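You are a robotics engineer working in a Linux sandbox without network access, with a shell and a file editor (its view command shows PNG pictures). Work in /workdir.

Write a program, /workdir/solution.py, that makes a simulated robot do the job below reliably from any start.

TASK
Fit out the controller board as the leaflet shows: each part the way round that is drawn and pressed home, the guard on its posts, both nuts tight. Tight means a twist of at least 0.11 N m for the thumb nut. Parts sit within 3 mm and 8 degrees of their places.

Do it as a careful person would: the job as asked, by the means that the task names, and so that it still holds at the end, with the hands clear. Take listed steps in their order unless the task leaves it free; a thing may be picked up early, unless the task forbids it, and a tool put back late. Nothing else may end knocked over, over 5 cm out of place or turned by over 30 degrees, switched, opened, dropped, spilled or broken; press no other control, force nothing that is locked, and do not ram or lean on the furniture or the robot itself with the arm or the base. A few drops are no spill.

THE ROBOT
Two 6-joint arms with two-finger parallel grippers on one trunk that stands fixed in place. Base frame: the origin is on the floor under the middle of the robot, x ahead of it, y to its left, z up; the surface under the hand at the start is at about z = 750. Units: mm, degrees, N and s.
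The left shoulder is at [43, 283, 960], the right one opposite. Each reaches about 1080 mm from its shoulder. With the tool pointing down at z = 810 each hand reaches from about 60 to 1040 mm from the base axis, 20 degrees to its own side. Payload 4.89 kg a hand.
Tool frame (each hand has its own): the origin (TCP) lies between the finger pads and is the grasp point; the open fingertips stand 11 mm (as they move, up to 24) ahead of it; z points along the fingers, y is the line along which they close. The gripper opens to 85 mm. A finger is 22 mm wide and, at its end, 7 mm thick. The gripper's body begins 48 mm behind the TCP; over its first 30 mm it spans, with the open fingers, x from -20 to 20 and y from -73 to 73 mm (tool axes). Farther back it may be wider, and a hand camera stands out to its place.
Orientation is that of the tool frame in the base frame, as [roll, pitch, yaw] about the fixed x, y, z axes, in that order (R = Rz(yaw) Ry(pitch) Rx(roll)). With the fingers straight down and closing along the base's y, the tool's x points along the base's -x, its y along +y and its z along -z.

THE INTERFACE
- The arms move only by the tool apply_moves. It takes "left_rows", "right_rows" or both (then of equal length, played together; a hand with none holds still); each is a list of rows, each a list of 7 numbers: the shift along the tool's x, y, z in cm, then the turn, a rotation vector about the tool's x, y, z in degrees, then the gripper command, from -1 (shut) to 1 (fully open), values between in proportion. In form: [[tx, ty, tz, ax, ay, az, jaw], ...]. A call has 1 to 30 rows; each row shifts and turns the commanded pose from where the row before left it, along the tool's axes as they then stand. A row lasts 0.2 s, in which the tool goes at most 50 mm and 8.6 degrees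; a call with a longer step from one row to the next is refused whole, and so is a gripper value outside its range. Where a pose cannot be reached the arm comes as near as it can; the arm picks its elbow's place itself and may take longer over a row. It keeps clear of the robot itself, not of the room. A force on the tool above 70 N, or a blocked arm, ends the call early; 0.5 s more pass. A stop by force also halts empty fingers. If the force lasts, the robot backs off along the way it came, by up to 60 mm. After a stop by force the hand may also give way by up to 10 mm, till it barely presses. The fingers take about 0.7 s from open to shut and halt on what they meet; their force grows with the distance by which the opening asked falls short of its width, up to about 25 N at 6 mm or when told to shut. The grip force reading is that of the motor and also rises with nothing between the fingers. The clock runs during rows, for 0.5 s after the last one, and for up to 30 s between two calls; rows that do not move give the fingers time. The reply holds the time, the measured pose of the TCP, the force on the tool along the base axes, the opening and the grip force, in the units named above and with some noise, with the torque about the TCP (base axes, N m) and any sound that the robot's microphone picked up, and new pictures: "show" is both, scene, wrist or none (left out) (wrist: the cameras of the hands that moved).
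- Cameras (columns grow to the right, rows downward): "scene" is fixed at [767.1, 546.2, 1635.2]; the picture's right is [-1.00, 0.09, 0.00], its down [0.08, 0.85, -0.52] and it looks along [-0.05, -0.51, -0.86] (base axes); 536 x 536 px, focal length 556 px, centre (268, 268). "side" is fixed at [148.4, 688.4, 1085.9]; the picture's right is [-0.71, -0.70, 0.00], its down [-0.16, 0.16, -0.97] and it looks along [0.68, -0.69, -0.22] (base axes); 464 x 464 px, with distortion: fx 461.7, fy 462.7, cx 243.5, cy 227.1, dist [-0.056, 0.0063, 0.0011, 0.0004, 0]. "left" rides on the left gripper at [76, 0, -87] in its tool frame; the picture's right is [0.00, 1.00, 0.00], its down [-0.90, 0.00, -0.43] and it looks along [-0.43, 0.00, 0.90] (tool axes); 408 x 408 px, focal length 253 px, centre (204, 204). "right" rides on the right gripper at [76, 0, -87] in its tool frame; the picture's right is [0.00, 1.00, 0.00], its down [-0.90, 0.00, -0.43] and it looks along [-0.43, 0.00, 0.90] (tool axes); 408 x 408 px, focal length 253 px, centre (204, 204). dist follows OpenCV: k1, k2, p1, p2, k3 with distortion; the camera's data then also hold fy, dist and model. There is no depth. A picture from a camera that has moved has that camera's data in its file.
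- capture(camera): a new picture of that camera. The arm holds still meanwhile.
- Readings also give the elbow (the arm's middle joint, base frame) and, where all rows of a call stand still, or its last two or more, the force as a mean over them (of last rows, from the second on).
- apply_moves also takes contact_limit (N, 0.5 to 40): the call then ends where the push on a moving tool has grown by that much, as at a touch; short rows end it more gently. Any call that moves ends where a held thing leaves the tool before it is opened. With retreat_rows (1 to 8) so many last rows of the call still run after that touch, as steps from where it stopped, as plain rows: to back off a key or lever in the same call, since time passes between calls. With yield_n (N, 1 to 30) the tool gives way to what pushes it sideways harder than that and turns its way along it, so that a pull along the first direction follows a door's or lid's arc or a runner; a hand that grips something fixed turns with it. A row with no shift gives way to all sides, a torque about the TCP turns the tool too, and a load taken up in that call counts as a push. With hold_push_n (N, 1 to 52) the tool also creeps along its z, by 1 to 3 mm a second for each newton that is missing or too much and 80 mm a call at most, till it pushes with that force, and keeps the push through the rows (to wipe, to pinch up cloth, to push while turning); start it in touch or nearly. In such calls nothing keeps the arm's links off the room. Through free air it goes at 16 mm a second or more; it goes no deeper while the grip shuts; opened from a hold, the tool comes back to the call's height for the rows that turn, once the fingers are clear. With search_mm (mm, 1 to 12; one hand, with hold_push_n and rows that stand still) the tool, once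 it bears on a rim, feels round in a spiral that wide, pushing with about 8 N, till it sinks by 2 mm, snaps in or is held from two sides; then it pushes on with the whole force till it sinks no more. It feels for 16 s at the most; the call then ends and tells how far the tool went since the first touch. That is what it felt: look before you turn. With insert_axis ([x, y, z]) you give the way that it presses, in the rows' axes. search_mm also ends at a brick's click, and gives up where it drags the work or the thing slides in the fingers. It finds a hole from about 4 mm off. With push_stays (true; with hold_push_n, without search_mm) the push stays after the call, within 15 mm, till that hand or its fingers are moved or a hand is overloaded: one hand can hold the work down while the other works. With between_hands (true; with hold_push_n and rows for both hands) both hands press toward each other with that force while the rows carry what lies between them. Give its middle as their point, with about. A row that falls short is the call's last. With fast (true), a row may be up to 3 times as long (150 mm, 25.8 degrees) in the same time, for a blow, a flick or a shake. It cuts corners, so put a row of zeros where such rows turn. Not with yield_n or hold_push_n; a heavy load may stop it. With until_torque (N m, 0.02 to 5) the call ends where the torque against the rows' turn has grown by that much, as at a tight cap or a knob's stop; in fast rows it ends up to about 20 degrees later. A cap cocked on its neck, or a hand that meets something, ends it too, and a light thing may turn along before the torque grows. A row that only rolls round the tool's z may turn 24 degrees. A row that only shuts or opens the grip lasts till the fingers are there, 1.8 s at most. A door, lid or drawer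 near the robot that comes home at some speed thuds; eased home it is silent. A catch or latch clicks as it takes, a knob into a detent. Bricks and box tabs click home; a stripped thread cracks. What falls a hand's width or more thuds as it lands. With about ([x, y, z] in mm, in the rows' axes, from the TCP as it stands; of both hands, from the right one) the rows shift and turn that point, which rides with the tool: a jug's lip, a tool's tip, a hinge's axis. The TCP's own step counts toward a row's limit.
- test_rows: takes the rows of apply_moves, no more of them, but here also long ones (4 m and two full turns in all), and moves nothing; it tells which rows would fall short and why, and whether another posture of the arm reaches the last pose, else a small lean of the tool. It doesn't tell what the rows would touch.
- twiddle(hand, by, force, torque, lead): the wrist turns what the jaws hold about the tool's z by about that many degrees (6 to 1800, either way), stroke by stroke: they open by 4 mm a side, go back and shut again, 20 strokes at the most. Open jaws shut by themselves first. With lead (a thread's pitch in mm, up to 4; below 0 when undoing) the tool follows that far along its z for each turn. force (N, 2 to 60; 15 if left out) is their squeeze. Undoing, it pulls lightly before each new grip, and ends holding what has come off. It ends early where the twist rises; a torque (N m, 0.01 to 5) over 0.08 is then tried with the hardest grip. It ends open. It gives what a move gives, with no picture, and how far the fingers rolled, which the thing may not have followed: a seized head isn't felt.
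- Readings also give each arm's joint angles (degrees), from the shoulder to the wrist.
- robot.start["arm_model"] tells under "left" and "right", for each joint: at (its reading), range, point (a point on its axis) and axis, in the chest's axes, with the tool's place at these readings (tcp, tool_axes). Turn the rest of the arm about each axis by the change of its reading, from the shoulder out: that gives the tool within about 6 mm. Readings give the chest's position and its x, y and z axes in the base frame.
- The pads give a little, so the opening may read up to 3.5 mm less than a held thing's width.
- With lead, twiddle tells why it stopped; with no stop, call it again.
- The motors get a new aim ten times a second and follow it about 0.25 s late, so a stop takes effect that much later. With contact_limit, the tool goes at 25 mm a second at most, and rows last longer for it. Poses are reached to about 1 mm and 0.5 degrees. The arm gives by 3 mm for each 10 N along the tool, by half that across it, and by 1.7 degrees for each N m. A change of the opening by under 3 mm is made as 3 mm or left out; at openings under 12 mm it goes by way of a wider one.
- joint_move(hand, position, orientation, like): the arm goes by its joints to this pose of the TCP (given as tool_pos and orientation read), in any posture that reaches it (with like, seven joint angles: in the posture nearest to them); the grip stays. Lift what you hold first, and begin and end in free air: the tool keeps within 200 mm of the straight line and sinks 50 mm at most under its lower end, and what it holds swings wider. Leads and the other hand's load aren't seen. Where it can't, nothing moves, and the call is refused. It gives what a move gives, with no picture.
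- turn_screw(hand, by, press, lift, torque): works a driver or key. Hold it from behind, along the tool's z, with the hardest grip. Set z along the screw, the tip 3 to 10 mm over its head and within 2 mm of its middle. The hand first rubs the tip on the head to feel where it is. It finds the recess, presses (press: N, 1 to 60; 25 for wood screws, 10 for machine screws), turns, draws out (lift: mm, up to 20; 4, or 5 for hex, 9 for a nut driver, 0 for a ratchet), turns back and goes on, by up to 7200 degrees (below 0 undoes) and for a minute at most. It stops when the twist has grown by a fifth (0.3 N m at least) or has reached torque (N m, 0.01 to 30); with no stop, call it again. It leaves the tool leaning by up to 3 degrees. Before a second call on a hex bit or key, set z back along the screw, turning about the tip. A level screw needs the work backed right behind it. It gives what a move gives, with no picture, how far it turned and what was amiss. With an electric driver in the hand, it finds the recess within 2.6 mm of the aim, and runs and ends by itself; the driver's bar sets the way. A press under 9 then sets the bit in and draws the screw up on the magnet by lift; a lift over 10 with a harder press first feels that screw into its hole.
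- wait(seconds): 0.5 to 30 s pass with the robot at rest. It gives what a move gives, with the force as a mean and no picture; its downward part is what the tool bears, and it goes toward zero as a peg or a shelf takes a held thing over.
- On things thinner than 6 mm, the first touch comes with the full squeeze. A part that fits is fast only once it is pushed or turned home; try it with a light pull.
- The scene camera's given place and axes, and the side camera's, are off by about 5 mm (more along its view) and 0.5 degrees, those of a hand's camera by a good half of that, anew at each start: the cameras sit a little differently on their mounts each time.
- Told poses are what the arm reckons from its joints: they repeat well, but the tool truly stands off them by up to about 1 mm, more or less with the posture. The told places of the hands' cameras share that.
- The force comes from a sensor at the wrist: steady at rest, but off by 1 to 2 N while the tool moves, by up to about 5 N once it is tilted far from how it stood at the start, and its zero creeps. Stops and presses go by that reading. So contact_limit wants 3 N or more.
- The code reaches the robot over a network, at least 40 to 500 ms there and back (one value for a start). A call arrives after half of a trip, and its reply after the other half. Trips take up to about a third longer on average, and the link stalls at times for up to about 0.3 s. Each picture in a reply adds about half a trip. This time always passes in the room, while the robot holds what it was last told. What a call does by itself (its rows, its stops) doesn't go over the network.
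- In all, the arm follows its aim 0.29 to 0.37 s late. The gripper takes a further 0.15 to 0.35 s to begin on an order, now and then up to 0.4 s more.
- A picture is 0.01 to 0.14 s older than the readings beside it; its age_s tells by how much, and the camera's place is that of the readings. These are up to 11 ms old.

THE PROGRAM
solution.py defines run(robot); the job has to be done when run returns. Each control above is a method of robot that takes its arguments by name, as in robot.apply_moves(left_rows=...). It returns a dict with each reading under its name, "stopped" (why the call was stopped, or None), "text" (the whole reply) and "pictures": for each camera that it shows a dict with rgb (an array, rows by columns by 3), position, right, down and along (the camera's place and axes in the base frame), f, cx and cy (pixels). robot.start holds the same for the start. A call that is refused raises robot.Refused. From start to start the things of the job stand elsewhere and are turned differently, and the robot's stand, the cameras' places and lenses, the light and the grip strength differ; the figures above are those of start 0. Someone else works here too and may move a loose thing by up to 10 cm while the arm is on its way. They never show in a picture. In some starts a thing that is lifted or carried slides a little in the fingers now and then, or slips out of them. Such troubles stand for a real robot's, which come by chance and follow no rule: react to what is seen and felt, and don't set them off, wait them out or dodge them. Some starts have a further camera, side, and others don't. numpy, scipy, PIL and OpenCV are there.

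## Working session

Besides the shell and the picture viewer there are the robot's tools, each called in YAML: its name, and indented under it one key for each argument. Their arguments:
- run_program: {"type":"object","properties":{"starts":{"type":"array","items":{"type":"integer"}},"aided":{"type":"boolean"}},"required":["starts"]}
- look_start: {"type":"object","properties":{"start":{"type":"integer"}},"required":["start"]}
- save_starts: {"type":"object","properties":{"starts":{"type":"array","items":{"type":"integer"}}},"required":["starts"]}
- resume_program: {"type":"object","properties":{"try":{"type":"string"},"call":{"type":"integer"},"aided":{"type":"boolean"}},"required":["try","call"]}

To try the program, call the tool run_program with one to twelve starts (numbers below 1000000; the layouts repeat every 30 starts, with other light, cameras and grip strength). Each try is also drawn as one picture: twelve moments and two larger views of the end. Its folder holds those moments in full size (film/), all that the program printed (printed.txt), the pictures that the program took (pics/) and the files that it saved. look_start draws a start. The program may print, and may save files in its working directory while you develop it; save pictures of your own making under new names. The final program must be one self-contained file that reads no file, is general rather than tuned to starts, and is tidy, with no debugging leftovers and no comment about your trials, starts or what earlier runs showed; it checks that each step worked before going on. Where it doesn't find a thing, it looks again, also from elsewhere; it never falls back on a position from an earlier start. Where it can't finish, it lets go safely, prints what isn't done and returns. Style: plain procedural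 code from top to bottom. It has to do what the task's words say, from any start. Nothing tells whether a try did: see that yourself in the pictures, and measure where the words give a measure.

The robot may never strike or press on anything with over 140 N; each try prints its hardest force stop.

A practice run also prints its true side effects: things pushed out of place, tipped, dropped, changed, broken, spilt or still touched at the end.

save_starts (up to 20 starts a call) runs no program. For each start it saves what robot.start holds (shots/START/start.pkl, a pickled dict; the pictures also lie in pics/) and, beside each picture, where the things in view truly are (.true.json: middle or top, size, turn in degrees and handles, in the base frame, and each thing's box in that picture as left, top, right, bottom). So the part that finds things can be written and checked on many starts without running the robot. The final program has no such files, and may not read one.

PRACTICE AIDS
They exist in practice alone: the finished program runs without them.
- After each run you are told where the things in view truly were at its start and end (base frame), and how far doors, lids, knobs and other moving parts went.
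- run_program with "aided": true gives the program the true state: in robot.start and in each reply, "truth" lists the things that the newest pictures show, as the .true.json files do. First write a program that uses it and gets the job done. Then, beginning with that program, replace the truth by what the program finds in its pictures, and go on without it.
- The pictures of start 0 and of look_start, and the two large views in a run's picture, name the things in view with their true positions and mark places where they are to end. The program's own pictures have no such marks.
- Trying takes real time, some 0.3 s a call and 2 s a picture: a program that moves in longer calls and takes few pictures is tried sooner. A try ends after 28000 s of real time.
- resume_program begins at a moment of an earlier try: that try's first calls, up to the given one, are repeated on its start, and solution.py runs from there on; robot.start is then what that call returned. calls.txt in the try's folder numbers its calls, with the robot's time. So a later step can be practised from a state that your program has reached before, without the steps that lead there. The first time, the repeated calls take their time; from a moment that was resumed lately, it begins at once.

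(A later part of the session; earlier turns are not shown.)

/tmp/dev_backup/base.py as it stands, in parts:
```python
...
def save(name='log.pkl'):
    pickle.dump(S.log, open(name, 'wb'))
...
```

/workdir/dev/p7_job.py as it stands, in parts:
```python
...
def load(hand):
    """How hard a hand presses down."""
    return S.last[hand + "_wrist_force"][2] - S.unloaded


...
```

run_program:
  starts: [120,121,122,123,124,125,126,127,128,129,130,131]
  aided: false

```text
start 120: the program ran to its end; ended at 1842 s after 651 calls; force stops 0; side effects: none; picture: runs/020_start120/film.png
truly, at the start (base frame, mm): driver guard middle [815.0, -175.0, 768.0], turned 0.0 degrees; processor module middle [714.0, 240.0, 761.0], turned -64.0 degrees; display module middle [700.0, 300.0, 760.0], turned 61.0 degrees; driver module middle [717.0, -29.0, 761.0], turned 35.0 degrees; driver module middle [751.0, 324.0, 761.0], turned 137.0 degrees; driver module middle [829.0, 372.0, 764.0], turned 24.0 degrees; terminal plug middle [885.0, 370.0, 760.0], turned -6.0 degrees; terminal plug middle [711.0, 345.0, 760.0], turned -155.0 degrees; terminal plug middle [767.0, 371.0, 760.0], turned -121.0 degrees; red fuse middle [886.0, -125.0, 757.0], turned 28.0 degrees; blue fuse middle [794.0, -126.0, 757.0], turned 20.0 degrees; relay middle [864.0, -45.0, 762.0], turned -127.0 degrees; relay middle [888.0, -229.0, 760.0], turned 86.0 degrees; speed knob middle [835.0, -130.0, 762.0], turned 116.0 degrees; thumb nut middle [809.0, 244.0, 760.0], turned -47.0 degrees; thumb nut middle [723.0, 156.0, 760.0], turned -15.0 degrees
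truly, at the end (base frame, mm): driver guard middle [827.0, 129.0, 800.0], turned 90.0 degrees; processor module middle [781.0, 172.0, 777.0], turned -90.0 degrees; display module middle [782.0, 112.0, 777.0], turned -90.0 degrees; driver module middle [828.0, 88.0, 782.0], turned -90.0 degrees; driver module middle [827.0, 168.0, 782.0], turned -90.0 degrees; driver module middle [828.0, 128.0, 782.0], turned -90.0 degrees; terminal plug middle [871.0, 169.0, 780.0], turned -90.0 degrees; terminal plug middle [871.0, 129.0, 780.0], turned -90.0 degrees; terminal plug middle [872.0, 89.0, 780.0], turned -90.0 degrees; red fuse middle [782.0, 72.0, 779.0], turned 90.0 degrees; blue fuse middle [782.0, 45.0, 779.0], turned -90.0 degrees; relay middle [827.0, 14.0, 786.0], turned -90.0 degrees; relay middle [868.0, 15.0, 785.0], turned -90.0 degrees; speed knob middle [782.0, 8.0, 784.0], turned 147.0 degrees; thumb nut middle [827.0, 200.0, 808.0], turned 6.0 degrees; thumb nut middle [828.0, 56.0, 808.0], turned -50.0 degrees
All parts are fitted and both nuts are tight.

start 121: the program ran to its end; ended at 1996 s after 625 calls; force stops 0; side effects: none; picture: runs/020_start121/film.png
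truly, at the start (base frame, mm): driver guard middle [815.0, -225.0, 768.0], turned 0.0 degrees; processor module middle [697.0, 214.0, 761.0], turned 27.0 degrees; display module middle [712.0, 290.0, 761.0], turned 77.0 degrees; driver module middle [702.0, 359.0, 761.0], turned 55.0 degrees; driver module middle [824.0, 383.0, 757.0], turned -174.0 degrees; driver module middle [869.0, 383.0, 757.0], turned 170.0 degrees; terminal plug middle [894.0, 300.0, 760.0], turned 32.0 degrees; terminal plug middle [765.0, 312.0, 760.0], turned 87.0 degrees; terminal plug middle [881.0, 243.0, 760.0], turned -179.0 degrees; red fuse middle [723.0, -44.0, 757.0], turned 13.0 degrees; blue fuse middle [760.0, -266.0, 757.0], turned -96.0 degrees; relay middle [816.0, -270.0, 762.0], turned -46.0 degrees; relay middle [788.0, -157.0, 762.0], turned 159.0 degrees; speed knob middle [697.0, -197.0, 761.0], turned -42.0 degrees; thumb nut middle [701.0, 69.0, 760.0], turned -175.0 degrees; thumb nut middle [708.0, 10.0, 760.0], turned 39.0 degrees
truly, at the end (base frame, mm): driver guard middle [828.0, 79.0, 800.0], turned 90.0 degrees; processor module middle [782.0, 122.0, 777.0], turned -90.0 degrees; display module middle [782.0, 62.0, 777.0], turned -90.0 degrees; driver module middle [828.0, 39.0, 782.0], turned -90.0 degrees; driver module middle [828.0, 119.0, 782.0], turned -90.0 degrees; driver module middle [828.0, 79.0, 782.0], turned -90.0 degrees; terminal plug middle [872.0, 119.0, 780.0], turned -90.0 degrees; terminal plug middle [872.0, 79.0, 780.0], turned 90.0 degrees; terminal plug middle [872.0, 39.0, 780.0], turned -90.0 degrees; red fuse middle [783.0, 22.0, 779.0], turned 90.0 degrees; blue fuse middle [782.0, -5.0, 779.0], turned -90.0 degrees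; relay middle [869.0, -35.0, 786.0], turned -90.0 degrees; relay middle [828.0, -35.0, 786.0], turned -89.0 degrees; speed knob middle [783.0, -42.0, 784.0], turned 0.0 degrees; thumb nut middle [828.0, 7.0, 808.0], turned 158.0 degrees; thumb nut middle [827.0, 151.0, 808.0], turned 35.0 degrees
All parts are fitted and both nuts are tight.

start 122: the program ran to its end; ended at 2004 s after 668 calls; force stops 0; side effects: none; picture: runs/020_start122/film.png
truly, at the start (base frame, mm): driver guard middle [765.0, -225.0, 768.0], turned 0.0 degrees; processor module middle [778.0, 381.0, 760.0], turned 115.0 degrees; display module middle [647.0, 291.0, 759.0], turned -142.0 degrees; driver module middle [850.0, 283.0, 760.0], turned 3.0 degrees; driver module middle [666.0, 194.0, 761.0], turned -170.0 degrees; driver module middle [646.0, 375.0, 759.0], turned 156.0 degrees; terminal plug middle [648.0, 246.0, 760.0], turned -67.0 degrees; terminal plug middle [862.0, 369.0, 758.0], turned -113.0 degrees; terminal plug middle [699.0, 357.0, 760.0], turned 80.0 degrees; red fuse middle [834.0, -191.0, 757.0], turned 21.0 degrees; blue fuse middle [770.0, -184.0, 757.0], turned -8.0 degrees; relay middle [836.0, -266.0, 762.0], turned -47.0 degrees; relay middle [653.0, -257.0, 762.0], turned -152.0 degrees; speed knob middle [672.0, -35.0, 762.0], turned -90.0 degrees; thumb nut middle [705.0, 203.0, 760.0], turned 115.0 degrees; thumb nut middle [642.0, 118.0, 756.0], turned 154.0 degrees
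truly, at the end (base frame, mm): driver guard middle [777.0, 78.0, 800.0], turned 90.0 degrees; processor module middle [731.0, 122.0, 777.0], turned -89.0 degrees; display module middle [731.0, 62.0, 777.0], turned -90.0 degrees; driver module middle [777.0, 38.0, 782.0], turned -90.0 degrees; driver module middle [777.0, 78.0, 782.0], turned -90.0 degrees; driver module middle [777.0, 118.0, 782.0], turned -90.0 degrees; terminal plug middle [821.0, 78.0, 780.0], turned 90.0 degrees; terminal plug middle [821.0, 38.0, 780.0], turned -90.0 degrees; terminal plug middle [821.0, 118.0, 780.0], turned -90.0 degrees; red fuse middle [731.0, 22.0, 779.0], turned 90.0 degrees; blue fuse middle [732.0, -5.0, 779.0], turned -90.0 degrees; relay middle [818.0, -36.0, 786.0], turned -90.0 degrees; relay middle [777.0, -36.0, 786.0], turned -90.0 degrees; speed knob middle [731.0, -42.0, 784.0], turned -110.0 degrees; thumb nut middle [777.0, 150.0, 808.0], turned 163.0 degrees; thumb nut middle [777.0, 6.0, 808.0], turned 125.0 degrees
All parts are fitted and both nuts are tight.

start 123: the program ran to its end; ended at 2325 s after 697 calls; force stops 0; side effects: none; picture: runs/020_start123/film.png
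truly, at the start (base frame, mm): driver guard middle [665.0, -325.0, 768.0], turned 0.0 degrees; processor module middle [682.0, 307.0, 757.0], turned 5.0 degrees; display module middle [542.0, 125.0, 758.0], turned 93.0 degrees; driver module middle [588.0, 99.0, 761.0], turned 122.0 degrees; driver module middle [605.0, 177.0, 761.0], turned 157.0 degrees; driver module middle [580.0, 261.0, 761.0], turned -44.0 degrees; terminal plug middle [672.0, 214.0, 760.0], turned 37.0 degrees; terminal plug middle [630.0, 211.0, 760.0], turned 27.0 degrees; terminal plug middle [533.0, 208.0, 756.0], turned 65.0 degrees; red fuse middle [560.0, -357.0, 757.0], turned 85.0 degrees; blue fuse middle [671.0, -283.0, 757.0], turned -2.0 degrees; relay middle [563.0, -125.0, 762.0], turned 111.0 degrees; relay middle [548.0, -38.0, 762.0], turned 116.0 degrees; speed knob middle [679.0, 119.0, 762.0], turned 90.0 degrees; thumb nut middle [745.0, 185.0, 760.0], turned 69.0 degrees; thumb nut middle [544.0, 23.0, 758.0], turned 104.0 degrees
truly, at the end (base frame, mm): driver guard middle [678.0, -22.0, 800.0], turned 91.0 degrees; processor module middle [631.0, 21.0, 777.0], turned -90.0 degrees; display module middle [632.0, -39.0, 777.0], turned -90.0 degrees; driver module middle [678.0, -22.0, 782.0], turned -90.0 degrees; driver module middle [678.0, -62.0, 782.0], turned -90.0 degrees; driver module middle [678.0, 18.0, 782.0], turned -90.0 degrees; terminal plug middle [722.0, 18.0, 780.0], turned 90.0 degrees; terminal plug middle [722.0, -22.0, 781.0], turned 90.0 degrees; terminal plug middle [722.0, -62.0, 780.0], turned 90.0 degrees; red fuse middle [632.0, -79.0, 779.0], turned -90.0 degrees; blue fuse middle [632.0, -106.0, 779.0], turned 90.0 degrees; relay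 middle [718.0, -136.0, 785.0], turned -90.0 degrees; relay middle [677.0, -136.0, 786.0], turned -90.0 degrees; speed knob middle [632.0, -143.0, 784.0], turned 76.0 degrees; thumb nut middle [677.0, 50.0, 808.0], turned -116.0 degrees; thumb nut middle [678.0, -94.0, 808.0], turned 54.0 degrees
Trying again: the driver has slipped.
All parts are fitted and both nuts are tight.

start 124: the program ran to its end; ended at 2905 s after 928 calls; force stops 0; side effects: none; picture: runs/020_start124/film.png
truly, at the start (base frame, mm): driver guard middle [815.0, -275.0, 768.0], turned 0.0 degrees; processor module middle [703.0, 165.0, 761.0], turned 160.0 degrees; display module middle [860.0, 262.0, 762.0], turned 162.0 degrees; driver module middle [686.0, 68.0, 757.0], turned -65.0 degrees; driver module middle [708.0, 331.0, 758.0], turned 148.0 degrees; driver module middle [696.0, 108.0, 761.0], turned -171.0 degrees; terminal plug middle [794.0, 311.0, 760.0], turned -4.0 degrees; terminal plug middle [883.0, 211.0, 760.0], turned -119.0 degrees; terminal plug middle [838.0, 176.0, 760.0], turned -93.0 degrees; red fuse middle [780.0, -319.0, 757.0], turned -89.0 degrees; blue fuse middle [705.0, -113.0, 757.0], turned 155.0 degrees; relay middle [738.0, -329.0, 761.0], turned 53.0 degrees; relay middle [828.0, -316.0, 762.0], turned -58.0 degrees; speed knob middle [895.0, -328.0, 760.0], turned 127.0 degrees; thumb nut middle [753.0, 310.0, 760.0], turned -75.0 degrees; thumb nut middle [788.0, -216.0, 760.0], turned -173.0 degrees
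truly, at the end (base frame, mm): driver guard middle [830.0, 29.0, 800.0], turned 90.0 degrees; processor module middle [784.0, 73.0, 777.0], turned -90.0 degrees; display module middle [784.0, 12.0, 777.0], turned -90.0 degrees; driver module middle [830.0, -11.0, 782.0], turned -90.0 degrees; driver module middle [830.0, 69.0, 782.0], turned -90.0 degrees; driver module middle [830.0, 28.0, 782.0], turned -90.0 degrees; terminal plug middle [874.0, 69.0, 780.0], turned -90.0 degrees; terminal plug middle [874.0, -11.0, 780.0], turned 90.0 degrees; terminal plug middle [874.0, 29.0, 780.0], turned -90.0 degrees; red fuse middle [784.0, -28.0, 779.0], turned 90.0 degrees; blue fuse middle [785.0, -55.0, 779.0], turned -90.0 degrees; relay middle [830.0, -86.0, 785.0], turned -90.0 degrees; relay middle [870.0, -85.0, 786.0], turned -90.0 degrees; speed knob middle [784.0, -92.0, 784.0], turned 37.0 degrees; thumb nut middle [830.0, 100.0, 808.0], turned -127.0 degrees; thumb nut middle [830.0, -43.0, 808.0], turned 168.0 degrees
Trying again: the left hand was stopped (the held thing left the tool).
Trying again: the right hand was stopped (the held thing left the tool).
Trying again: the relay does not sit right.
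Trying again: the right hand finds no free way.
All parts are fitted and both nuts are tight.

start 125: the program ran to its end; ended at 2100 s after 632 calls; force stops 0; side effects: none; picture: runs/020_start125/film.png
truly, at the start (base frame, mm): driver guard middle [665.0, -225.0, 768.0], turned 0.0 degrees; processor module middle [592.0, 240.0, 766.0], turned 0.0 degrees; display module middle [754.0, 318.0, 759.0], turned 152.0 degrees; driver module middle [680.0, 307.0, 761.0], turned -179.0 degrees; driver module middle [650.0, 371.0, 761.0], turned 135.0 degrees; driver module middle [697.0, 378.0, 760.0], turned 148.0 degrees; terminal plug middle [684.0, 259.0, 760.0], turned 96.0 degrees; terminal plug middle [709.0, 194.0, 760.0], turned -124.0 degrees; terminal plug middle [642.0, 306.0, 760.0], turned -68.0 degrees; red fuse middle [575.0, 114.0, 757.0], turned -11.0 degrees; blue fuse middle [666.0, -184.0, 757.0], turned -5.0 degrees; relay middle [547.0, -159.0, 761.0], turned -60.0 degrees; relay middle [602.0, -270.0, 762.0], turned 127.0 degrees; speed knob middle [552.0, 165.0, 762.0], turned -176.0 degrees; thumb nut middle [546.0, 329.0, 759.0], turned 23.0 degrees; thumb nut middle [555.0, -21.0, 760.0], turned -56.0 degrees
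truly, at the end (base frame, mm): driver guard middle [676.0, 79.0, 800.0], turned 90.0 degrees; processor module middle [630.0, 122.0, 777.0], turned -90.0 degrees; display module middle [631.0, 62.0, 777.0], turned -90.0 degrees; driver module middle [677.0, 119.0, 782.0], turned -90.0 degrees; driver module middle [677.0, 79.0, 782.0], turned -90.0 degrees; driver module middle [677.0, 39.0, 782.0], turned -90.0 degrees; terminal plug middle [721.0, 39.0, 780.0], turned 90.0 degrees; terminal plug middle [720.0, 119.0, 780.0], turned -89.0 degrees; terminal plug middle [721.0, 79.0, 780.0], turned 90.0 degrees; red fuse middle [631.0, 23.0, 779.0], turned 90.0 degrees; blue fuse middle [631.0, -4.0, 779.0], turned -90.0 degrees; relay middle [676.0, -35.0, 786.0], turned -90.0 degrees; relay middle [717.0, -35.0, 786.0], turned -90.0 degrees; speed knob middle [631.0, -41.0, 784.0], turned 170.0 degrees; thumb nut middle [677.0, 7.0, 808.0], turned 93.0 degrees; thumb nut middle [676.0, 151.0, 808.0], turned -70.0 degrees
Trying again: the right hand finds no free way.
Trying again: the right hand finds no free way.
All parts are fitted and both nuts are tight.

start 126: the program ran to its end; ended at 2470 s after 740 calls; force stops 0; side effects: none; picture: runs/020_start126/film.png
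truly, at the start (base frame, mm): driver guard middle [715.0, -125.0, 768.0], turned 0.0 degrees; processor module middle [654.0, 308.0, 761.0], turned 173.0 degrees; display module middle [642.0, 479.0, 759.0], turned -73.0 degrees; driver module middle [614.0, 416.0, 761.0], turned 87.0 degrees; driver module middle [790.0, 401.0, 761.0], turned -166.0 degrees; driver module middle [807.0, 347.0, 760.0], turned -44.0 degrees; terminal plug middle [738.0, 381.0, 760.0], turned -88.0 degrees; terminal plug middle [809.0, 437.0, 759.0], turned 137.0 degrees; terminal plug middle [614.0, 248.0, 760.0], turned -112.0 degrees; red fuse middle [742.0, -3.0, 757.0], turned 28.0 degrees; blue fuse middle [581.0, 203.0, 753.0], turned -94.0 degrees; relay middle [619.0, 105.0, 762.0], turned -10.0 degrees; relay middle [732.0, -45.0, 762.0], turned 20.0 degrees; speed knob middle [622.0, 65.0, 762.0], turned -90.0 degrees; thumb nut middle [593.0, 478.0, 756.0], turned 35.0 degrees; thumb nut middle [616.0, 8.0, 760.0], turned -94.0 degrees
truly, at the end (base frame, mm): driver guard middle [728.0, 177.0, 800.0], turned -90.0 degrees; processor module middle [682.0, 222.0, 777.0], turned -90.0 degrees; display module middle [682.0, 162.0, 777.0], turned -90.0 degrees; driver module middle [728.0, 218.0, 782.0], turned -90.0 degrees; driver module middle [728.0, 178.0, 782.0], turned -90.0 degrees; driver module middle [728.0, 138.0, 782.0], turned -90.0 degrees; terminal plug middle [772.0, 138.0, 780.0], turned 90.0 degrees; terminal plug middle [772.0, 218.0, 781.0], turned -90.0 degrees; terminal plug middle [772.0, 178.0, 780.0], turned -90.0 degrees; red fuse middle [682.0, 122.0, 779.0], turned 90.0 degrees; blue fuse middle [682.0, 95.0, 779.0], turned 90.0 degrees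; relay middle [727.0, 64.0, 786.0], turned -90.0 degrees; relay middle [768.0, 64.0, 786.0], turned -90.0 degrees; speed knob middle [682.0, 58.0, 784.0], turned -91.0 degrees; thumb nut middle [728.0, 106.0, 808.0], turned 26.0 degrees; thumb nut middle [728.0, 250.0, 808.0], turned -95.0 degrees
Trying again: the right hand was stopped (the held thing left the tool).
All parts are fitted and both nuts are tight.

start 127: the program ran to its end; ended at 2193 s after 656 calls; force stops 0; side effects: none; picture: runs/020_start127/film.png
truly, at the start (base frame, mm): driver guard middle [865.0, -325.0, 768.0], turned 0.0 degrees; processor module middle [792.0, 140.0, 766.0], turned 0.0 degrees; display module middle [819.0, 230.0, 762.0], turned 119.0 degrees; driver module middle [854.0, 125.0, 771.0], turned -90.0 degrees; driver module middle [961.0, 270.0, 757.0], turned -43.0 degrees; driver module middle [778.0, 258.0, 761.0], turned 85.0 degrees; terminal plug middle [948.0, 162.0, 760.0], turned -4.0 degrees; terminal plug middle [757.0, 184.0, 760.0], turned -92.0 degrees; terminal plug middle [936.0, 92.0, 760.0], turned -163.0 degrees; red fuse middle [879.0, -231.0, 757.0], turned -22.0 degrees; blue fuse middle [828.0, -212.0, 757.0], turned -23.0 degrees; relay middle [898.0, -279.0, 762.0], turned -112.0 degrees; relay middle [769.0, 97.0, 762.0], turned 8.0 degrees; speed knob middle [781.0, -201.0, 762.0], turned -25.0 degrees; thumb nut middle [937.0, 256.0, 760.0], turned -158.0 degrees; thumb nut middle [741.0, -158.0, 756.0], turned -91.0 degrees
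truly, at the end (base frame, mm): driver guard middle [877.0, -22.0, 800.0], turned 90.0 degrees; processor module middle [831.0, 22.0, 777.0], turned -90.0 degrees; display module middle [832.0, -38.0, 777.0], turned -90.0 degrees; driver module middle [878.0, -22.0, 782.0], turned -90.0 degrees; driver module middle [878.0, -62.0, 782.0], turned -90.0 degrees; driver module middle [877.0, 18.0, 782.0], turned -90.0 degrees; terminal plug middle [921.0, -62.0, 781.0], turned -90.0 degrees; terminal plug middle [921.0, 18.0, 781.0], turned -90.0 degrees; terminal plug middle [921.0, -22.0, 780.0], turned -90.0 degrees; red fuse middle [832.0, -78.0, 779.0], turned -90.0 degrees; blue fuse middle [832.0, -105.0, 779.0], turned -90.0 degrees; relay middle [918.0, -136.0, 785.0], turned -89.0 degrees; relay middle [877.0, -136.0, 786.0], turned -89.0 degrees; speed knob middle [832.0, -142.0, 784.0], turned 54.0 degrees; thumb nut middle [877.0, 50.0, 808.0], turned 153.0 degrees; thumb nut middle [877.0, -94.0, 808.0], turned -85.0 degrees
All parts are fitted and both nuts are tight.

start 128: the program ran to its end; ended at 3676 s after 1875 calls; force stops 0; side effects: none; picture: runs/020_start128/film.png
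truly, at the start (base frame, mm): driver guard middle [865.0, -275.0, 768.0], turned 0.0 degrees; processor module middle [808.0, 226.0, 763.0], turned 65.0 degrees; display module middle [959.0, 308.0, 759.0], turned -17.0 degrees; driver module middle [814.0, 285.0, 761.0], turned -95.0 degrees; driver module middle [893.0, 299.0, 761.0], turned -113.0 degrees; driver module middle [854.0, 285.0, 771.0], turned -90.0 degrees; terminal plug middle [768.0, -32.0, 760.0], turned 75.0 degrees; terminal plug middle [974.0, 201.0, 756.0], turned -91.0 degrees; terminal plug middle [902.0, 255.0, 760.0], turned -77.0 degrees; red fuse middle [858.0, -198.0, 757.0], turned 30.0 degrees; blue fuse middle [767.0, -318.0, 757.0], turned -80.0 degrees; relay middle [815.0, -213.0, 762.0], turned -178.0 degrees; relay middle [926.0, -227.0, 762.0], turned -48.0 degrees; speed knob middle [745.0, -88.0, 761.0], turned 132.0 degrees; thumb nut middle [740.0, 8.0, 756.0], turned -167.0 degrees; thumb nut middle [760.0, -168.0, 760.0], turned 72.0 degrees
truly, at the end (base frame, mm): driver guard middle [887.0, 32.0, 800.0], turned 90.0 degrees; processor module middle [841.0, 75.0, 777.0], turned -89.0 degrees; display module middle [841.0, 15.0, 777.0], turned -90.0 degrees; driver module middle [887.0, -9.0, 782.0], turned -89.0 degrees; driver module middle [887.0, 71.0, 782.0], turned -90.0 degrees; driver module middle [887.0, 31.0, 782.0], turned -90.0 degrees; terminal plug middle [931.0, 71.0, 780.0], turned -90.0 degrees; terminal plug middle [931.0, -9.0, 780.0], turned -90.0 degrees; terminal plug middle [931.0, 31.0, 780.0], turned -90.0 degrees; red fuse middle [841.0, -25.0, 779.0], turned 90.0 degrees; blue fuse middle [841.0, -52.0, 779.0], turned -90.0 degrees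; relay middle [887.0, -83.0, 786.0], turned -90.0 degrees; relay middle [928.0, -83.0, 785.0], turned -89.0 degrees; speed knob middle [841.0, -89.0, 784.0], turned 100.0 degrees; thumb nut middle [886.0, 103.0, 808.0], turned -177.0 degrees; thumb nut middle [887.0, -41.0, 808.0], turned 72.0 degrees
Trying again: the knob does not go in.
Trying again: the left hand was stopped (the held thing left the tool).
Trying again: the knob does not sit right.
Trying again: the knob does not sit right.
Trying again: the knob does not go in.
Trying again: the knob does not go in.
Trying again: the knob does not sit right.
All parts are fitted and both nuts are tight.

start 129: the program ran to its end; ended at 1999 s after 636 calls; force stops 0; side effects: none; picture: runs/020_start129/film.png
truly, at the start (base frame, mm): driver guard middle [765.0, -225.0, 768.0], turned 0.0 degrees; processor module middle [647.0, -29.0, 761.0], turned 14.0 degrees; display module middle [656.0, 337.0, 759.0], turned -172.0 degrees; driver module middle [817.0, 358.0, 761.0], turned -177.0 degrees; driver module middle [707.0, 364.0, 761.0], turned -89.0 degrees; driver module middle [711.0, 273.0, 761.0], turned 58.0 degrees; terminal plug middle [664.0, 11.0, 760.0], turned -46.0 degrees; terminal plug middle [860.0, 374.0, 756.0], turned 108.0 degrees; terminal plug middle [861.0, 265.0, 758.0], turned 140.0 degrees; red fuse middle [848.0, -273.0, 754.0], turned -25.0 degrees; blue fuse middle [680.0, -154.0, 757.0], turned 21.0 degrees; relay middle [641.0, -90.0, 760.0], turned -32.0 degrees; relay middle [698.0, -91.0, 762.0], turned 169.0 degrees; speed knob middle [668.0, 66.0, 762.0], turned 140.0 degrees; thumb nut middle [660.0, 287.0, 760.0], turned 175.0 degrees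; thumb nut middle [656.0, 178.0, 760.0], turned -48.0 degrees
truly, at the end (base frame, mm): driver guard middle [777.0, 79.0, 800.0], turned 90.0 degrees; processor module middle [732.0, 123.0, 777.0], turned -90.0 degrees; display module middle [732.0, 63.0, 777.0], turned -90.0 degrees; driver module middle [778.0, 119.0, 782.0], turned -90.0 degrees; driver module middle [778.0, 39.0, 782.0], turned -90.0 degrees; driver module middle [778.0, 79.0, 782.0], turned -90.0 degrees; terminal plug middle [822.0, 79.0, 780.0], turned -90.0 degrees; terminal plug middle [822.0, 39.0, 780.0], turned 90.0 degrees; terminal plug middle [822.0, 119.0, 780.0], turned -90.0 degrees; red fuse middle [732.0, 23.0, 779.0], turned -90.0 degrees; blue fuse middle [732.0, -4.0, 779.0], turned 90.0 degrees; relay middle [777.0, -35.0, 786.0], turned -90.0 degrees; relay middle [818.0, -35.0, 786.0], turned -90.0 degrees; speed knob middle [732.0, -41.0, 784.0], turned 138.0 degrees; thumb nut middle [778.0, 151.0, 808.0], turned -14.0 degrees; thumb nut middle [778.0, 7.0, 808.0], turned -85.0 degrees
All parts are fitted and both nuts are tight.

start 130: the program ran to its end; ended at 1843 s after 615 calls; force stops 0; side effects: none; picture: runs/020_start130/film.png
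truly, at the start (base frame, mm): driver guard middle [815.0, -325.0, 768.0], turned 0.0 degrees; processor module middle [665.0, 147.0, 757.0], turned 112.0 degrees; display module middle [704.0, 256.0, 759.0], turned 143.0 degrees; driver module middle [741.0, 109.0, 761.0], turned -94.0 degrees; driver module middle [824.0, 216.0, 765.0], turned -14.0 degrees; driver module middle [812.0, 284.0, 758.0], turned 97.0 degrees; terminal plug middle [852.0, 281.0, 756.0], turned 90.0 degrees; terminal plug middle [706.0, -14.0, 760.0], turned 133.0 degrees; terminal plug middle [864.0, 235.0, 769.0], turned -90.0 degrees; red fuse middle [791.0, -362.0, 757.0], turned -7.0 degrees; blue fuse middle [718.0, -103.0, 757.0], turned -12.0 degrees; relay middle [781.0, -436.0, 758.0], turned 79.0 degrees; relay middle [779.0, -254.0, 762.0], turned -98.0 degrees; speed knob middle [848.0, -282.0, 762.0], turned 30.0 degrees; thumb nut middle [691.0, 88.0, 756.0], turned 174.0 degrees; thumb nut middle [728.0, -191.0, 760.0], turned 7.0 degrees
truly, at the end (base frame, mm): driver guard middle [827.0, -21.0, 800.0], turned 90.0 degrees; processor module middle [781.0, 22.0, 777.0], turned -90.0 degrees; display module middle [781.0, -38.0, 777.0], turned -90.0 degrees; driver module middle [827.0, -62.0, 782.0], turned -90.0 degrees; driver module middle [828.0, 18.0, 782.0], turned -90.0 degrees; driver module middle [827.0, -22.0, 782.0], turned -90.0 degrees; terminal plug middle [872.0, 18.0, 781.0], turned -90.0 degrees; terminal plug middle [871.0, -22.0, 780.0], turned 90.0 degrees; terminal plug middle [871.0, -62.0, 780.0], turned -90.0 degrees; red fuse middle [781.0, -78.0, 779.0], turned 90.0 degrees; blue fuse middle [781.0, -105.0, 779.0], turned 90.0 degrees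; relay middle [867.0, -136.0, 786.0], turned -90.0 degrees; relay middle [826.0, -136.0, 786.0], turned -90.0 degrees; speed knob middle [781.0, -142.0, 784.0], turned 78.0 degrees; thumb nut middle [827.0, -94.0, 808.0], turned 123.0 degrees; thumb nut middle [827.0, 50.0, 808.0], turned -17.0 degrees
All parts are fitted and both nuts are tight.

start 131: the program ran to its end; ended at 2100 s after 864 calls; force stops 13, the hardest at 73 N; side effects: none; picture: runs/020_start131/film.png
truly, at the start (base frame, mm): driver guard middle [715.0, -225.0, 768.0], turned 0.0 degrees; processor module middle [813.0, 368.0, 759.0], turned 53.0 degrees; display module middle [590.0, 330.0, 759.0], turned -152.0 degrees; driver module middle [578.0, 209.0, 762.0], turned -111.0 degrees; driver module middle [745.0, 302.0, 761.0], turned 137.0 degrees; driver module middle [661.0, 295.0, 761.0], turned -139.0 degrees; terminal plug middle [642.0, 373.0, 759.0], turned -140.0 degrees; terminal plug middle [611.0, 2.0, 760.0], turned -25.0 degrees; terminal plug middle [764.0, 335.0, 769.0], turned -90.0 degrees; red fuse middle [592.0, 88.0, 755.0], turned -180.0 degrees; blue fuse middle [613.0, -75.0, 757.0], turned -8.0 degrees; relay middle [748.0, -96.0, 762.0], turned -97.0 degrees; relay middle [675.0, -285.0, 760.0], turned 127.0 degrees; speed knob middle [641.0, 211.0, 762.0], turned -53.0 degrees; thumb nut middle [807.0, 281.0, 756.0], turned -7.0 degrees; thumb nut middle [618.0, 137.0, 760.0], turned -65.0 degrees
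truly, at the end (base frame, mm): driver guard middle [733.0, -238.0, 764.0], turned -30.0 degrees; processor module middle [825.0, 357.0, 757.0], turned 51.0 degrees; display module middle [586.0, 327.0, 757.0], turned -152.0 degrees; driver module middle [625.0, -271.0, 766.0], turned -93.0 degrees; driver module middle [702.0, 39.0, 780.0], turned -90.0 degrees; driver module middle [724.0, 18.0, 779.0], turned -91.0 degrees; terminal plug middle [643.0, 382.0, 756.0], turned -132.0 degrees; terminal plug middle [640.0, -28.0, 760.0], turned -30.0 degrees; terminal plug middle [769.0, 293.0, 769.0], turned -90.0 degrees; red fuse middle [595.0, 89.0, 753.0], turned 90.0 degrees; blue fuse middle [656.0, -107.0, 757.0], turned 37.0 degrees; relay middle [754.0, -136.0, 762.0], turned -97.0 degrees; relay middle [667.0, -324.0, 758.0], turned 90.0 degrees; speed knob middle [655.0, 166.0, 762.0], turned -52.0 degrees; thumb nut middle [817.0, 268.0, 756.0], turned 48.0 degrees; thumb nut middle [633.0, 93.0, 760.0], turned -65.0 degrees
Trying again: the driver does not sit right.
Trying again: the driver has slipped.
Trying again: the driver does not go in.
Trying again: the left hand was stopped (the held thing left the tool).
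Trying again: the driver does not go in.
Trying again: the display is not where it was.
Trying again: the display is not where it was.
Trying again: the display is not where it was.
Trying again: the fingers did not get hold of the display.
Trying again: the display is not where it was.
Trying again: the driver does not go in.
Trying again: the left hand fell short.
Trying again: the left hand fell short.
Trying again: the driver does not sit right.
Trying again: the left hand fell short.
Trying again: the left hand fell short.
Trying again: the left hand was stopped (the held thing left the tool).
Trying again: the fingers did not get hold of the driver.
Stopped: the driver could not be fitted.
Not done: driver, display, processor, plug, plug, plug, red fuse, blue fuse, relay, relay, knob, guard, nut, nut.
```

View /workdir/runs/020_start131/film.png

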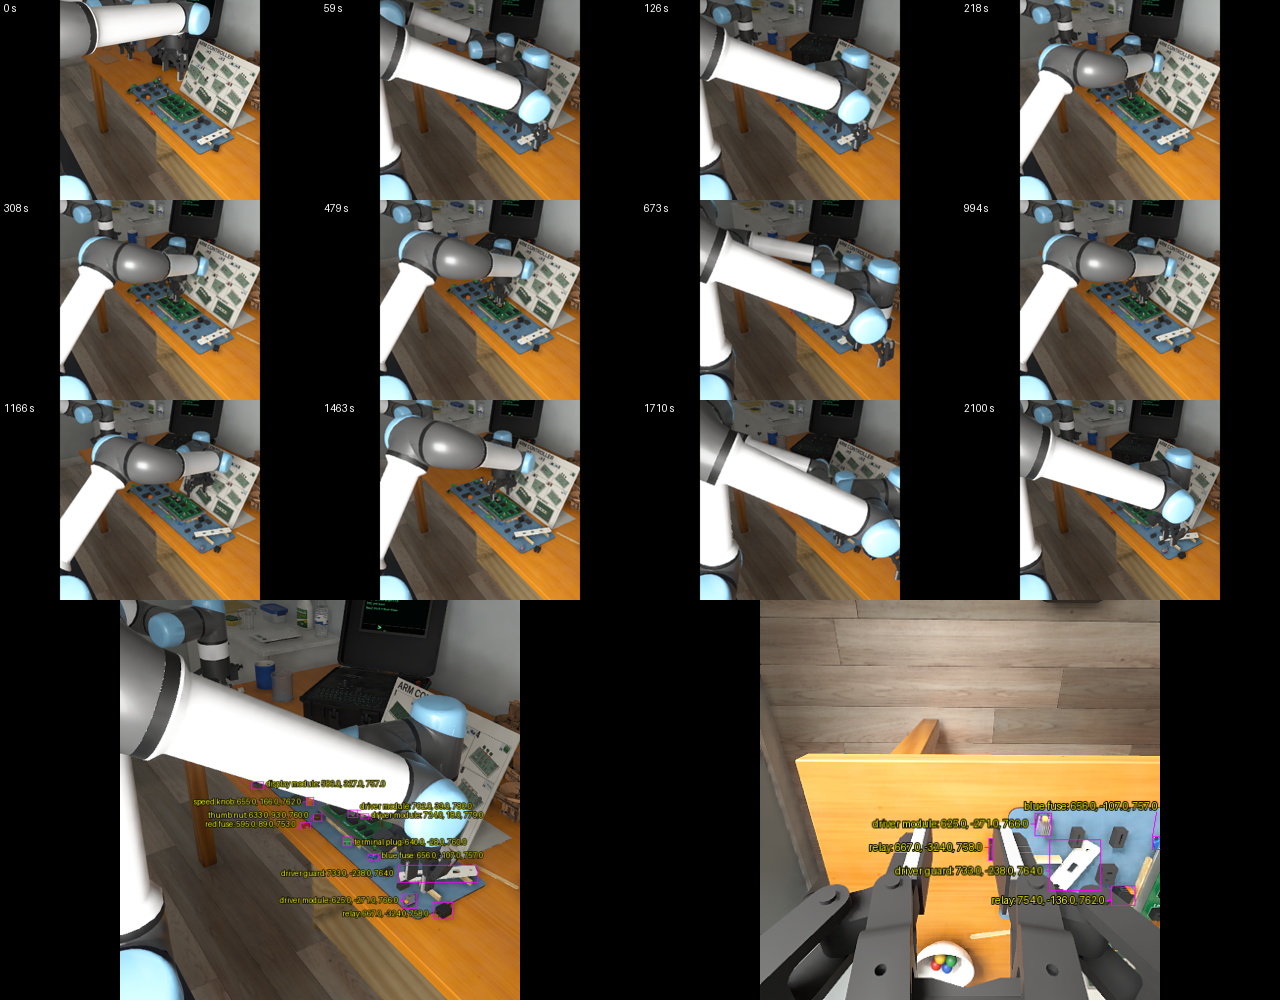

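```bash
cd /workdir; ls runs/020_start131; ls runs/020_start131/pics | head -100 | tr '\n' ' '; head -c 3000 runs/020_start131/calls.txt; cat runs/020_start131/printed.txt | head; ls runs/020_start131/film
```

```text
calls.txt
film
film.png
pics
printed.txt
solution.py
000_left.json 000_left.png 000_right.json 000_right.png 000_scene.json 000_scene.png 000_side.json 000_side.png 003_right.json 003_right.png 004_right.json 004_right.png 006_right.json 006_right.png 007_right.json 007_right.png 009_right.json 009_right.png 010_right.json 010_right.png 014_left.json 014_left.png 015_left.json 015_left.png 017_left.json 017_left.png 018_left.json 018_left.png 020_left.json 020_left.png 021_left.json 021_left.png 025_left.json 025_left.png 026_left.json 026_left.png 027_left.json 027_left.png 029_left.json 029_left.png 030_left.json 030_left.png 031_left.json 031_left.png 035_right.json 035_right.png 037_right.json 037_right.png 038_right.json 038_right.png 039_right.json 039_right.png 043_left.json 043_left.png 044_left.json 044_left.png 045_left.json 045_left.png 049_left.json 049_left.png 058_right.json 058_right.png 059_right.json 059_right.png 060_right.json 060_right.png 071_right.json 071_right.png 085_right.json 085_right.png 088_left.json 088_left.png 089_left.json 089_left.png 090_left.json 090_left.png 091_left.json 091_left.png 100_right.json 100_right.png 101_right.json 101_right.png 102_right.json 102_right.png 113_right.json 113_right.png 129_right.json 129_right.png 132_left.json 132_left.png 133_left.json 133_left.png 134_left.json 134_left.png 135_left.json 135_left.png 144_right.json 144_right.png 145_right.json 145_right.png 1 7.7 s apply_moves
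2 12.4 s apply_moves
3 15.5 s apply_moves
4 18.3 s apply_moves
5 20.6 s apply_moves
6 23.9 s apply_moves
7 27.0 s apply_moves
8 40.1 s apply_moves
9 44.8 s apply_moves
10 47.8 s apply_moves
11 50.8 s apply_moves
12 52.9 s apply_moves
13 56.1 s apply_moves
14 59.2 s apply_moves
15 67.9 s apply_moves
16 70.4 s apply_moves
17 72.1 s apply_moves
18 73.8 s apply_moves
19 75.5 s apply_moves
20 77.2 s apply_moves
21 78.9 s apply_moves
22 82.6 s apply_moves
23 83.7 s apply_moves
24 87.2 s apply_moves
25 88.8 s apply_moves
26 90.5 s apply_moves
27 92.2 s apply_moves
28 125.8 s apply_moves
29 129.3 s apply_moves
30 131.2 s apply_moves
31 133.1 s apply_moves
32 149.4 s apply_moves
33 151.7 s apply_moves
34 154.3 s apply_moves
35 158.2 s apply_moves
36 159.8 s apply_moves
37 161.5 s apply_moves
38 163.8 s apply_moves
39 170.8 s apply_moves
40 176.0 s apply_moves
41 177.6 s apply_moves
42 179.3 s apply_moves
43 184.3 s apply_moves
44 185.8 s apply_moves
45 189.7 s apply_moves
46 191.3 s apply_moves
47 193.0 s apply_moves
48 194.5 s apply_moves
49 196.8 s apply_moves
50 200.3 s apply_moves
51 206.3 s apply_moves
52 208.7 s apply_moves
53 210.0 s apply_moves
54 211.3 s apply_moves
55 212.6 s apply_moves
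56 213.9 s apply_moves
57 215.2 s apply_moves
58 216.4 s apply_moves
59 217.7 s apply_moves
60 219.0 s apply_moves
61 220.9 s apply_moves
62 223.2 s apply_moves
63 224.9 s apply_moves
64 229.7 s apply_moves
65 232.0 s apply_moves
66 233.9 s apply_moves
67 235.6 s apply_moves
68 245.9 s apply_moves
69 248.2 s apply_moves
70 252.1 s apply_moves
71 254.0 s apply_moves
72 255.2 s apply_moves
73 257.5 s apply_moves
74 262.4 s apply_moves
75 267.5 s apply_moves
76 269.1 s apply_moves
77 270.8 s apply_moves
78 275.7 s apply_moves
79 277.2 s apply_moves
80 281.1 s apply_moves
81 283.4 s apply_moves
82 284.7 s apply_moves
83 286.1 s apply_moves
84 288.4 s apply_moves
85 291.9 s apply_moves
86 297.9 s apply_moves
87 300.4 s apply_moves
88 302.1 s apply_moves
89 303.8 s apply_moves
90 305.1 s apply_moves
91 306.4 s apply_moves
92 307.7 s apply_moves
93 309.0 s apply_moves
94 310.2 s apply_moves
95 311.5 s apply_moves
96 312.8 s apply_moves
97 314.1 s apply_moves
98 315.4 s apply_moves
99 316.8 s apply_moves
100 319.3 s apply_moves
101 320.8 s apply_moves
102 325.4 s apply_moves
103 328.9 s apply_moves
104 330.8 s apply_moves
105 332.6 s apply_moves
106 349.3 s apply_moves
107 351.7 s apply_moves
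108 355.6 s apply_moves
109 357.4 s apply_moves
110 358.7 s apply_moves
111 361.0 s apply_moves
112 367.9 s apply_moves
113 371.4 s apply_moves
114 373.1 s apply_moves
115 374.8 s apply_moves
116 379.7 s apply_moves
117 381.2 s apply_moves
118 385.3 s apply_moves
119 387.8 s apply_moves
120 389.1 s apply_moves
121 390.6 s apply_moves
122 392.9 s apply_moves
123 397.2 s apply_moves
124 400.9 s apply_moves
125 403.4 s apply_moves
126 405.1 s apply_moves
127 406.4 s apply_moves
128 407.6 s apply_moves
129 408.9 s apply_moves
130 410.2 s apply_moves
131 411.5 s applTrying again: the driver does not sit right.
Trying again: the driver has slipped.
Trying again: the driver does not go in.
Trying again: the left hand was stopped (the held thing left the tool).
Trying again: the driver does not go in.
Trying again: the display is not where it was.
Trying again: the display is not where it was.
Trying again: the display is not where it was.
Trying again: the fingers did not get hold of the display.
Trying again: the display is not where it was.
00_0s.png
01_59s.png
02_126s.png
03_218s.png
04_308s.png
05_479s.png
06_673s.png
07_994s.png
08_1166s.png
09_1463s.png
10_1710s.png
11_2100s.png
```

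```bash
cd /workdir; cat > /tmp/sheet.py <<'EOF'
import sys,glob,json,os
from PIL import Image,ImageDraw
run,a,b=sys.argv[1],int(sys.argv[2]),int(sys.argv[3]);size=int(sys.argv[4]) if len(sys.argv)>4 else 272
fs=sorted(glob.glob(f'runs/{run}/pics/*.png'),key=lambda f:int(os.path.basename(f).split('_')[0]))[a:b]
n=1632//size;W=Image.new('RGB',(n*size,size*((len(fs)+n-1)//n)))
for i,f in enumerate(fs):
    m=Image.open(f).convert('RGB').resize((size,size));j=json.load(open(f[:-4]+'.json'))
    ImageDraw.Draw(m).text((3,3),f"{a+i} {os.path.basename(f)[:-4]} {j.get('time','')}",fill=(255,255,0));W.paste(m,(size*(i%n),size*(i//n)))
W.save('/tmp/a.png')
EOF
cat runs/020_start131/pics/049_left.json; ls runs/020_start131/pics/*.png | wc -l; python /tmp/sheet.py 020_start131 26 62
```

```text
{"position": [698.1, 345.1, 902.9], "right": [0.6777, 0.7353, -0.0069], "down": [0.6756, -0.6189, 0.4008], "along": [0.2904, -0.2762, -0.9161], "f": 253.4, "cx": 204.0, "cy": 204.0, "age_s": 0.031}211
```

View /tmp/a.png

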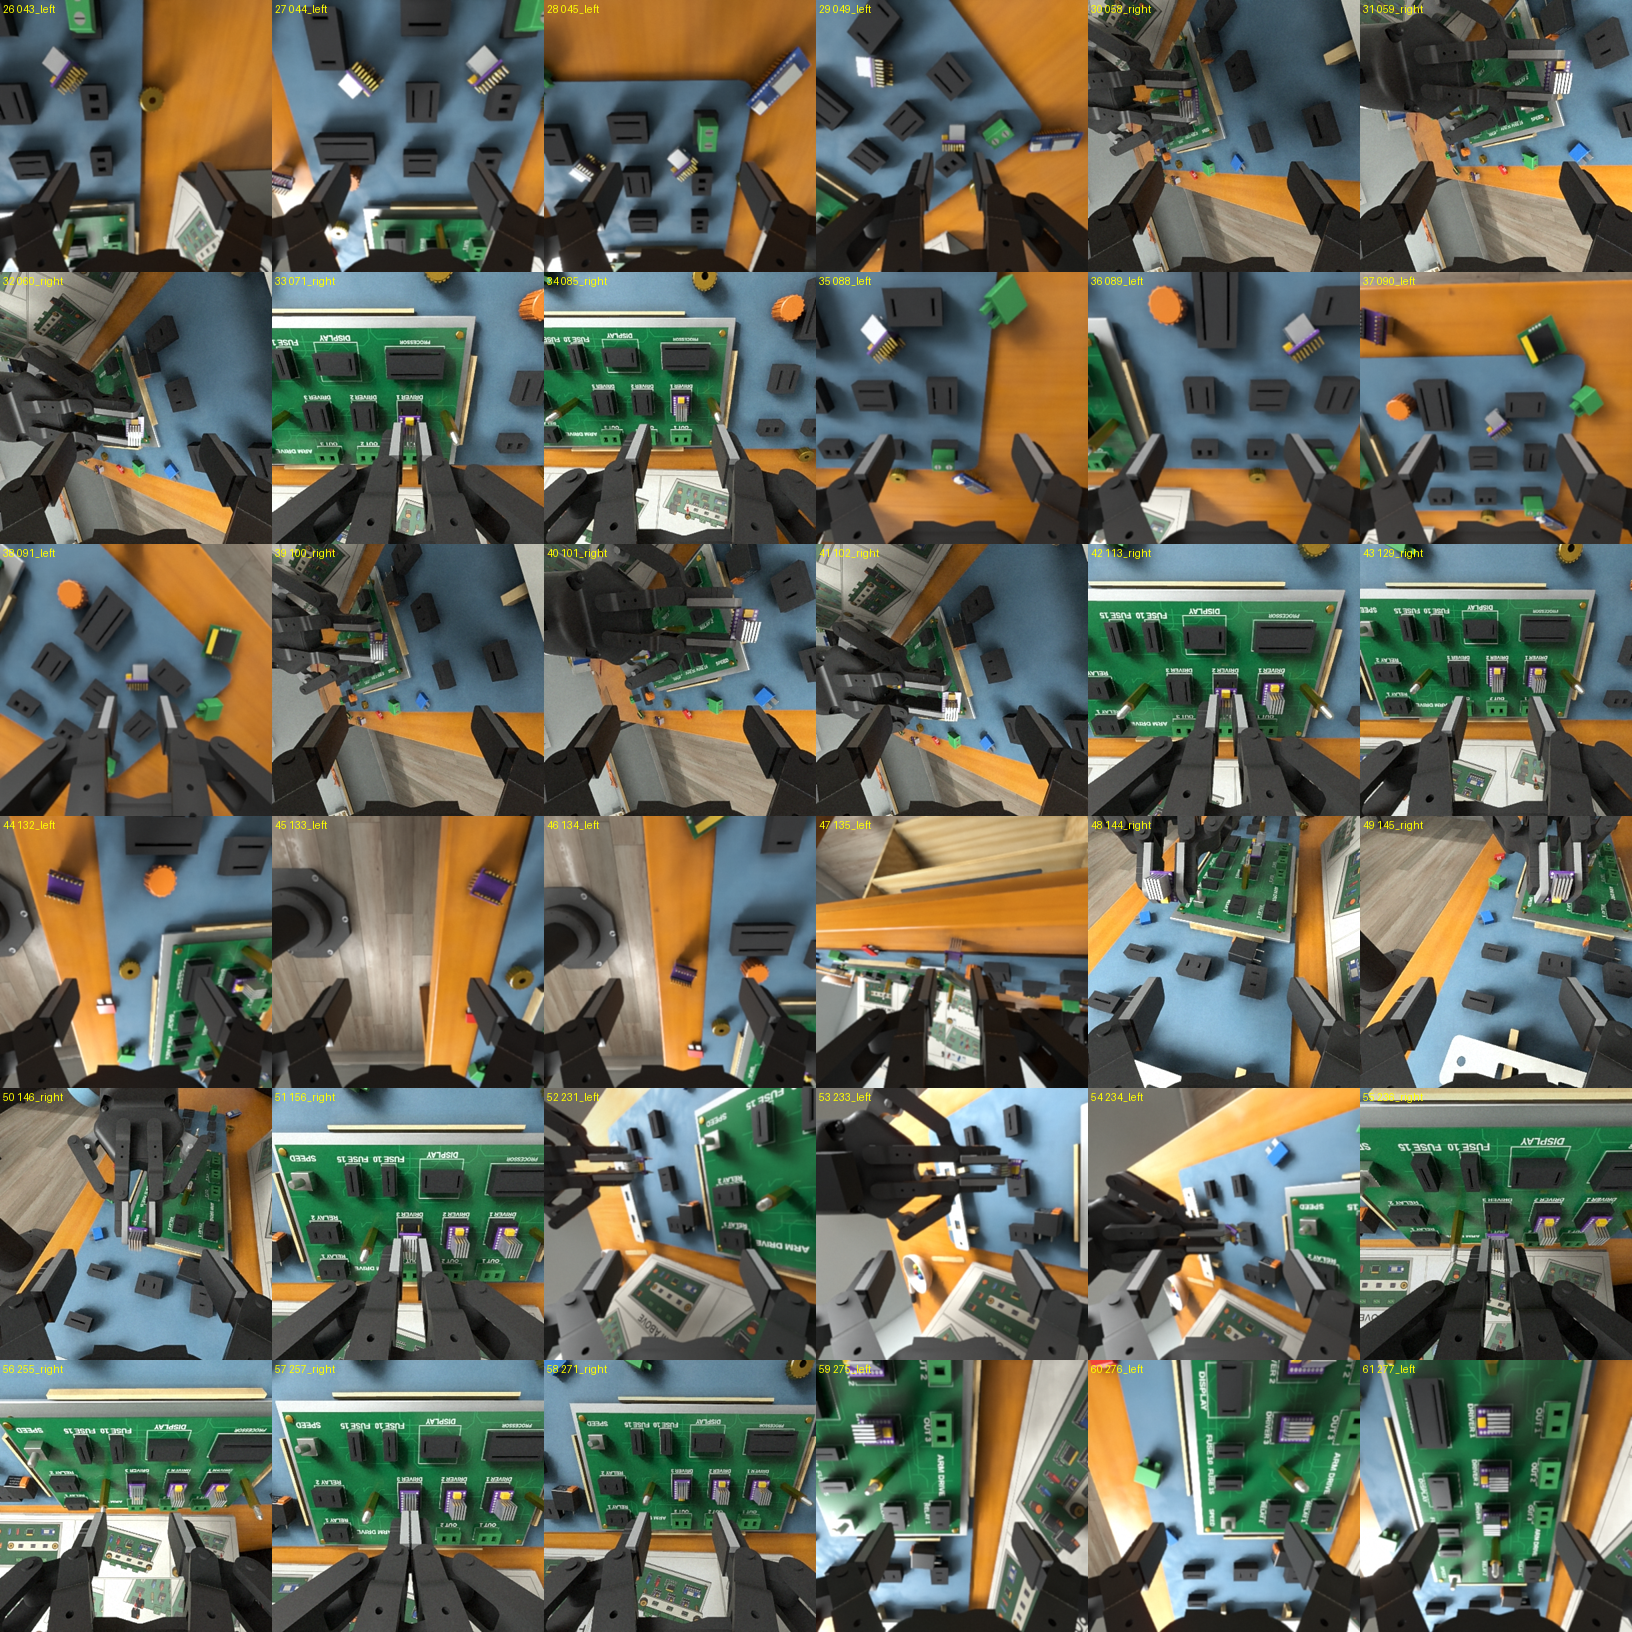

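```bash
cd /workdir; python /tmp/sheet.py 020_start131 62 126 204; cp /tmp/a.png /tmp/b.png; python - <<'EOF'
from PIL import Image
fs=['132_left','133_left','134_left','135_left','144_right','145_right','146_right','156_right']
W=Image.new('RGB',(1632,816))
for i,f in enumerate(fs): W.paste(Image.open(f'runs/020_start131/pics/{f}.png').convert('RGB'),(408*(i%4),408*(i//4)))
W.save('/tmp/a.png')
EOF
```

```text
(no output)
```

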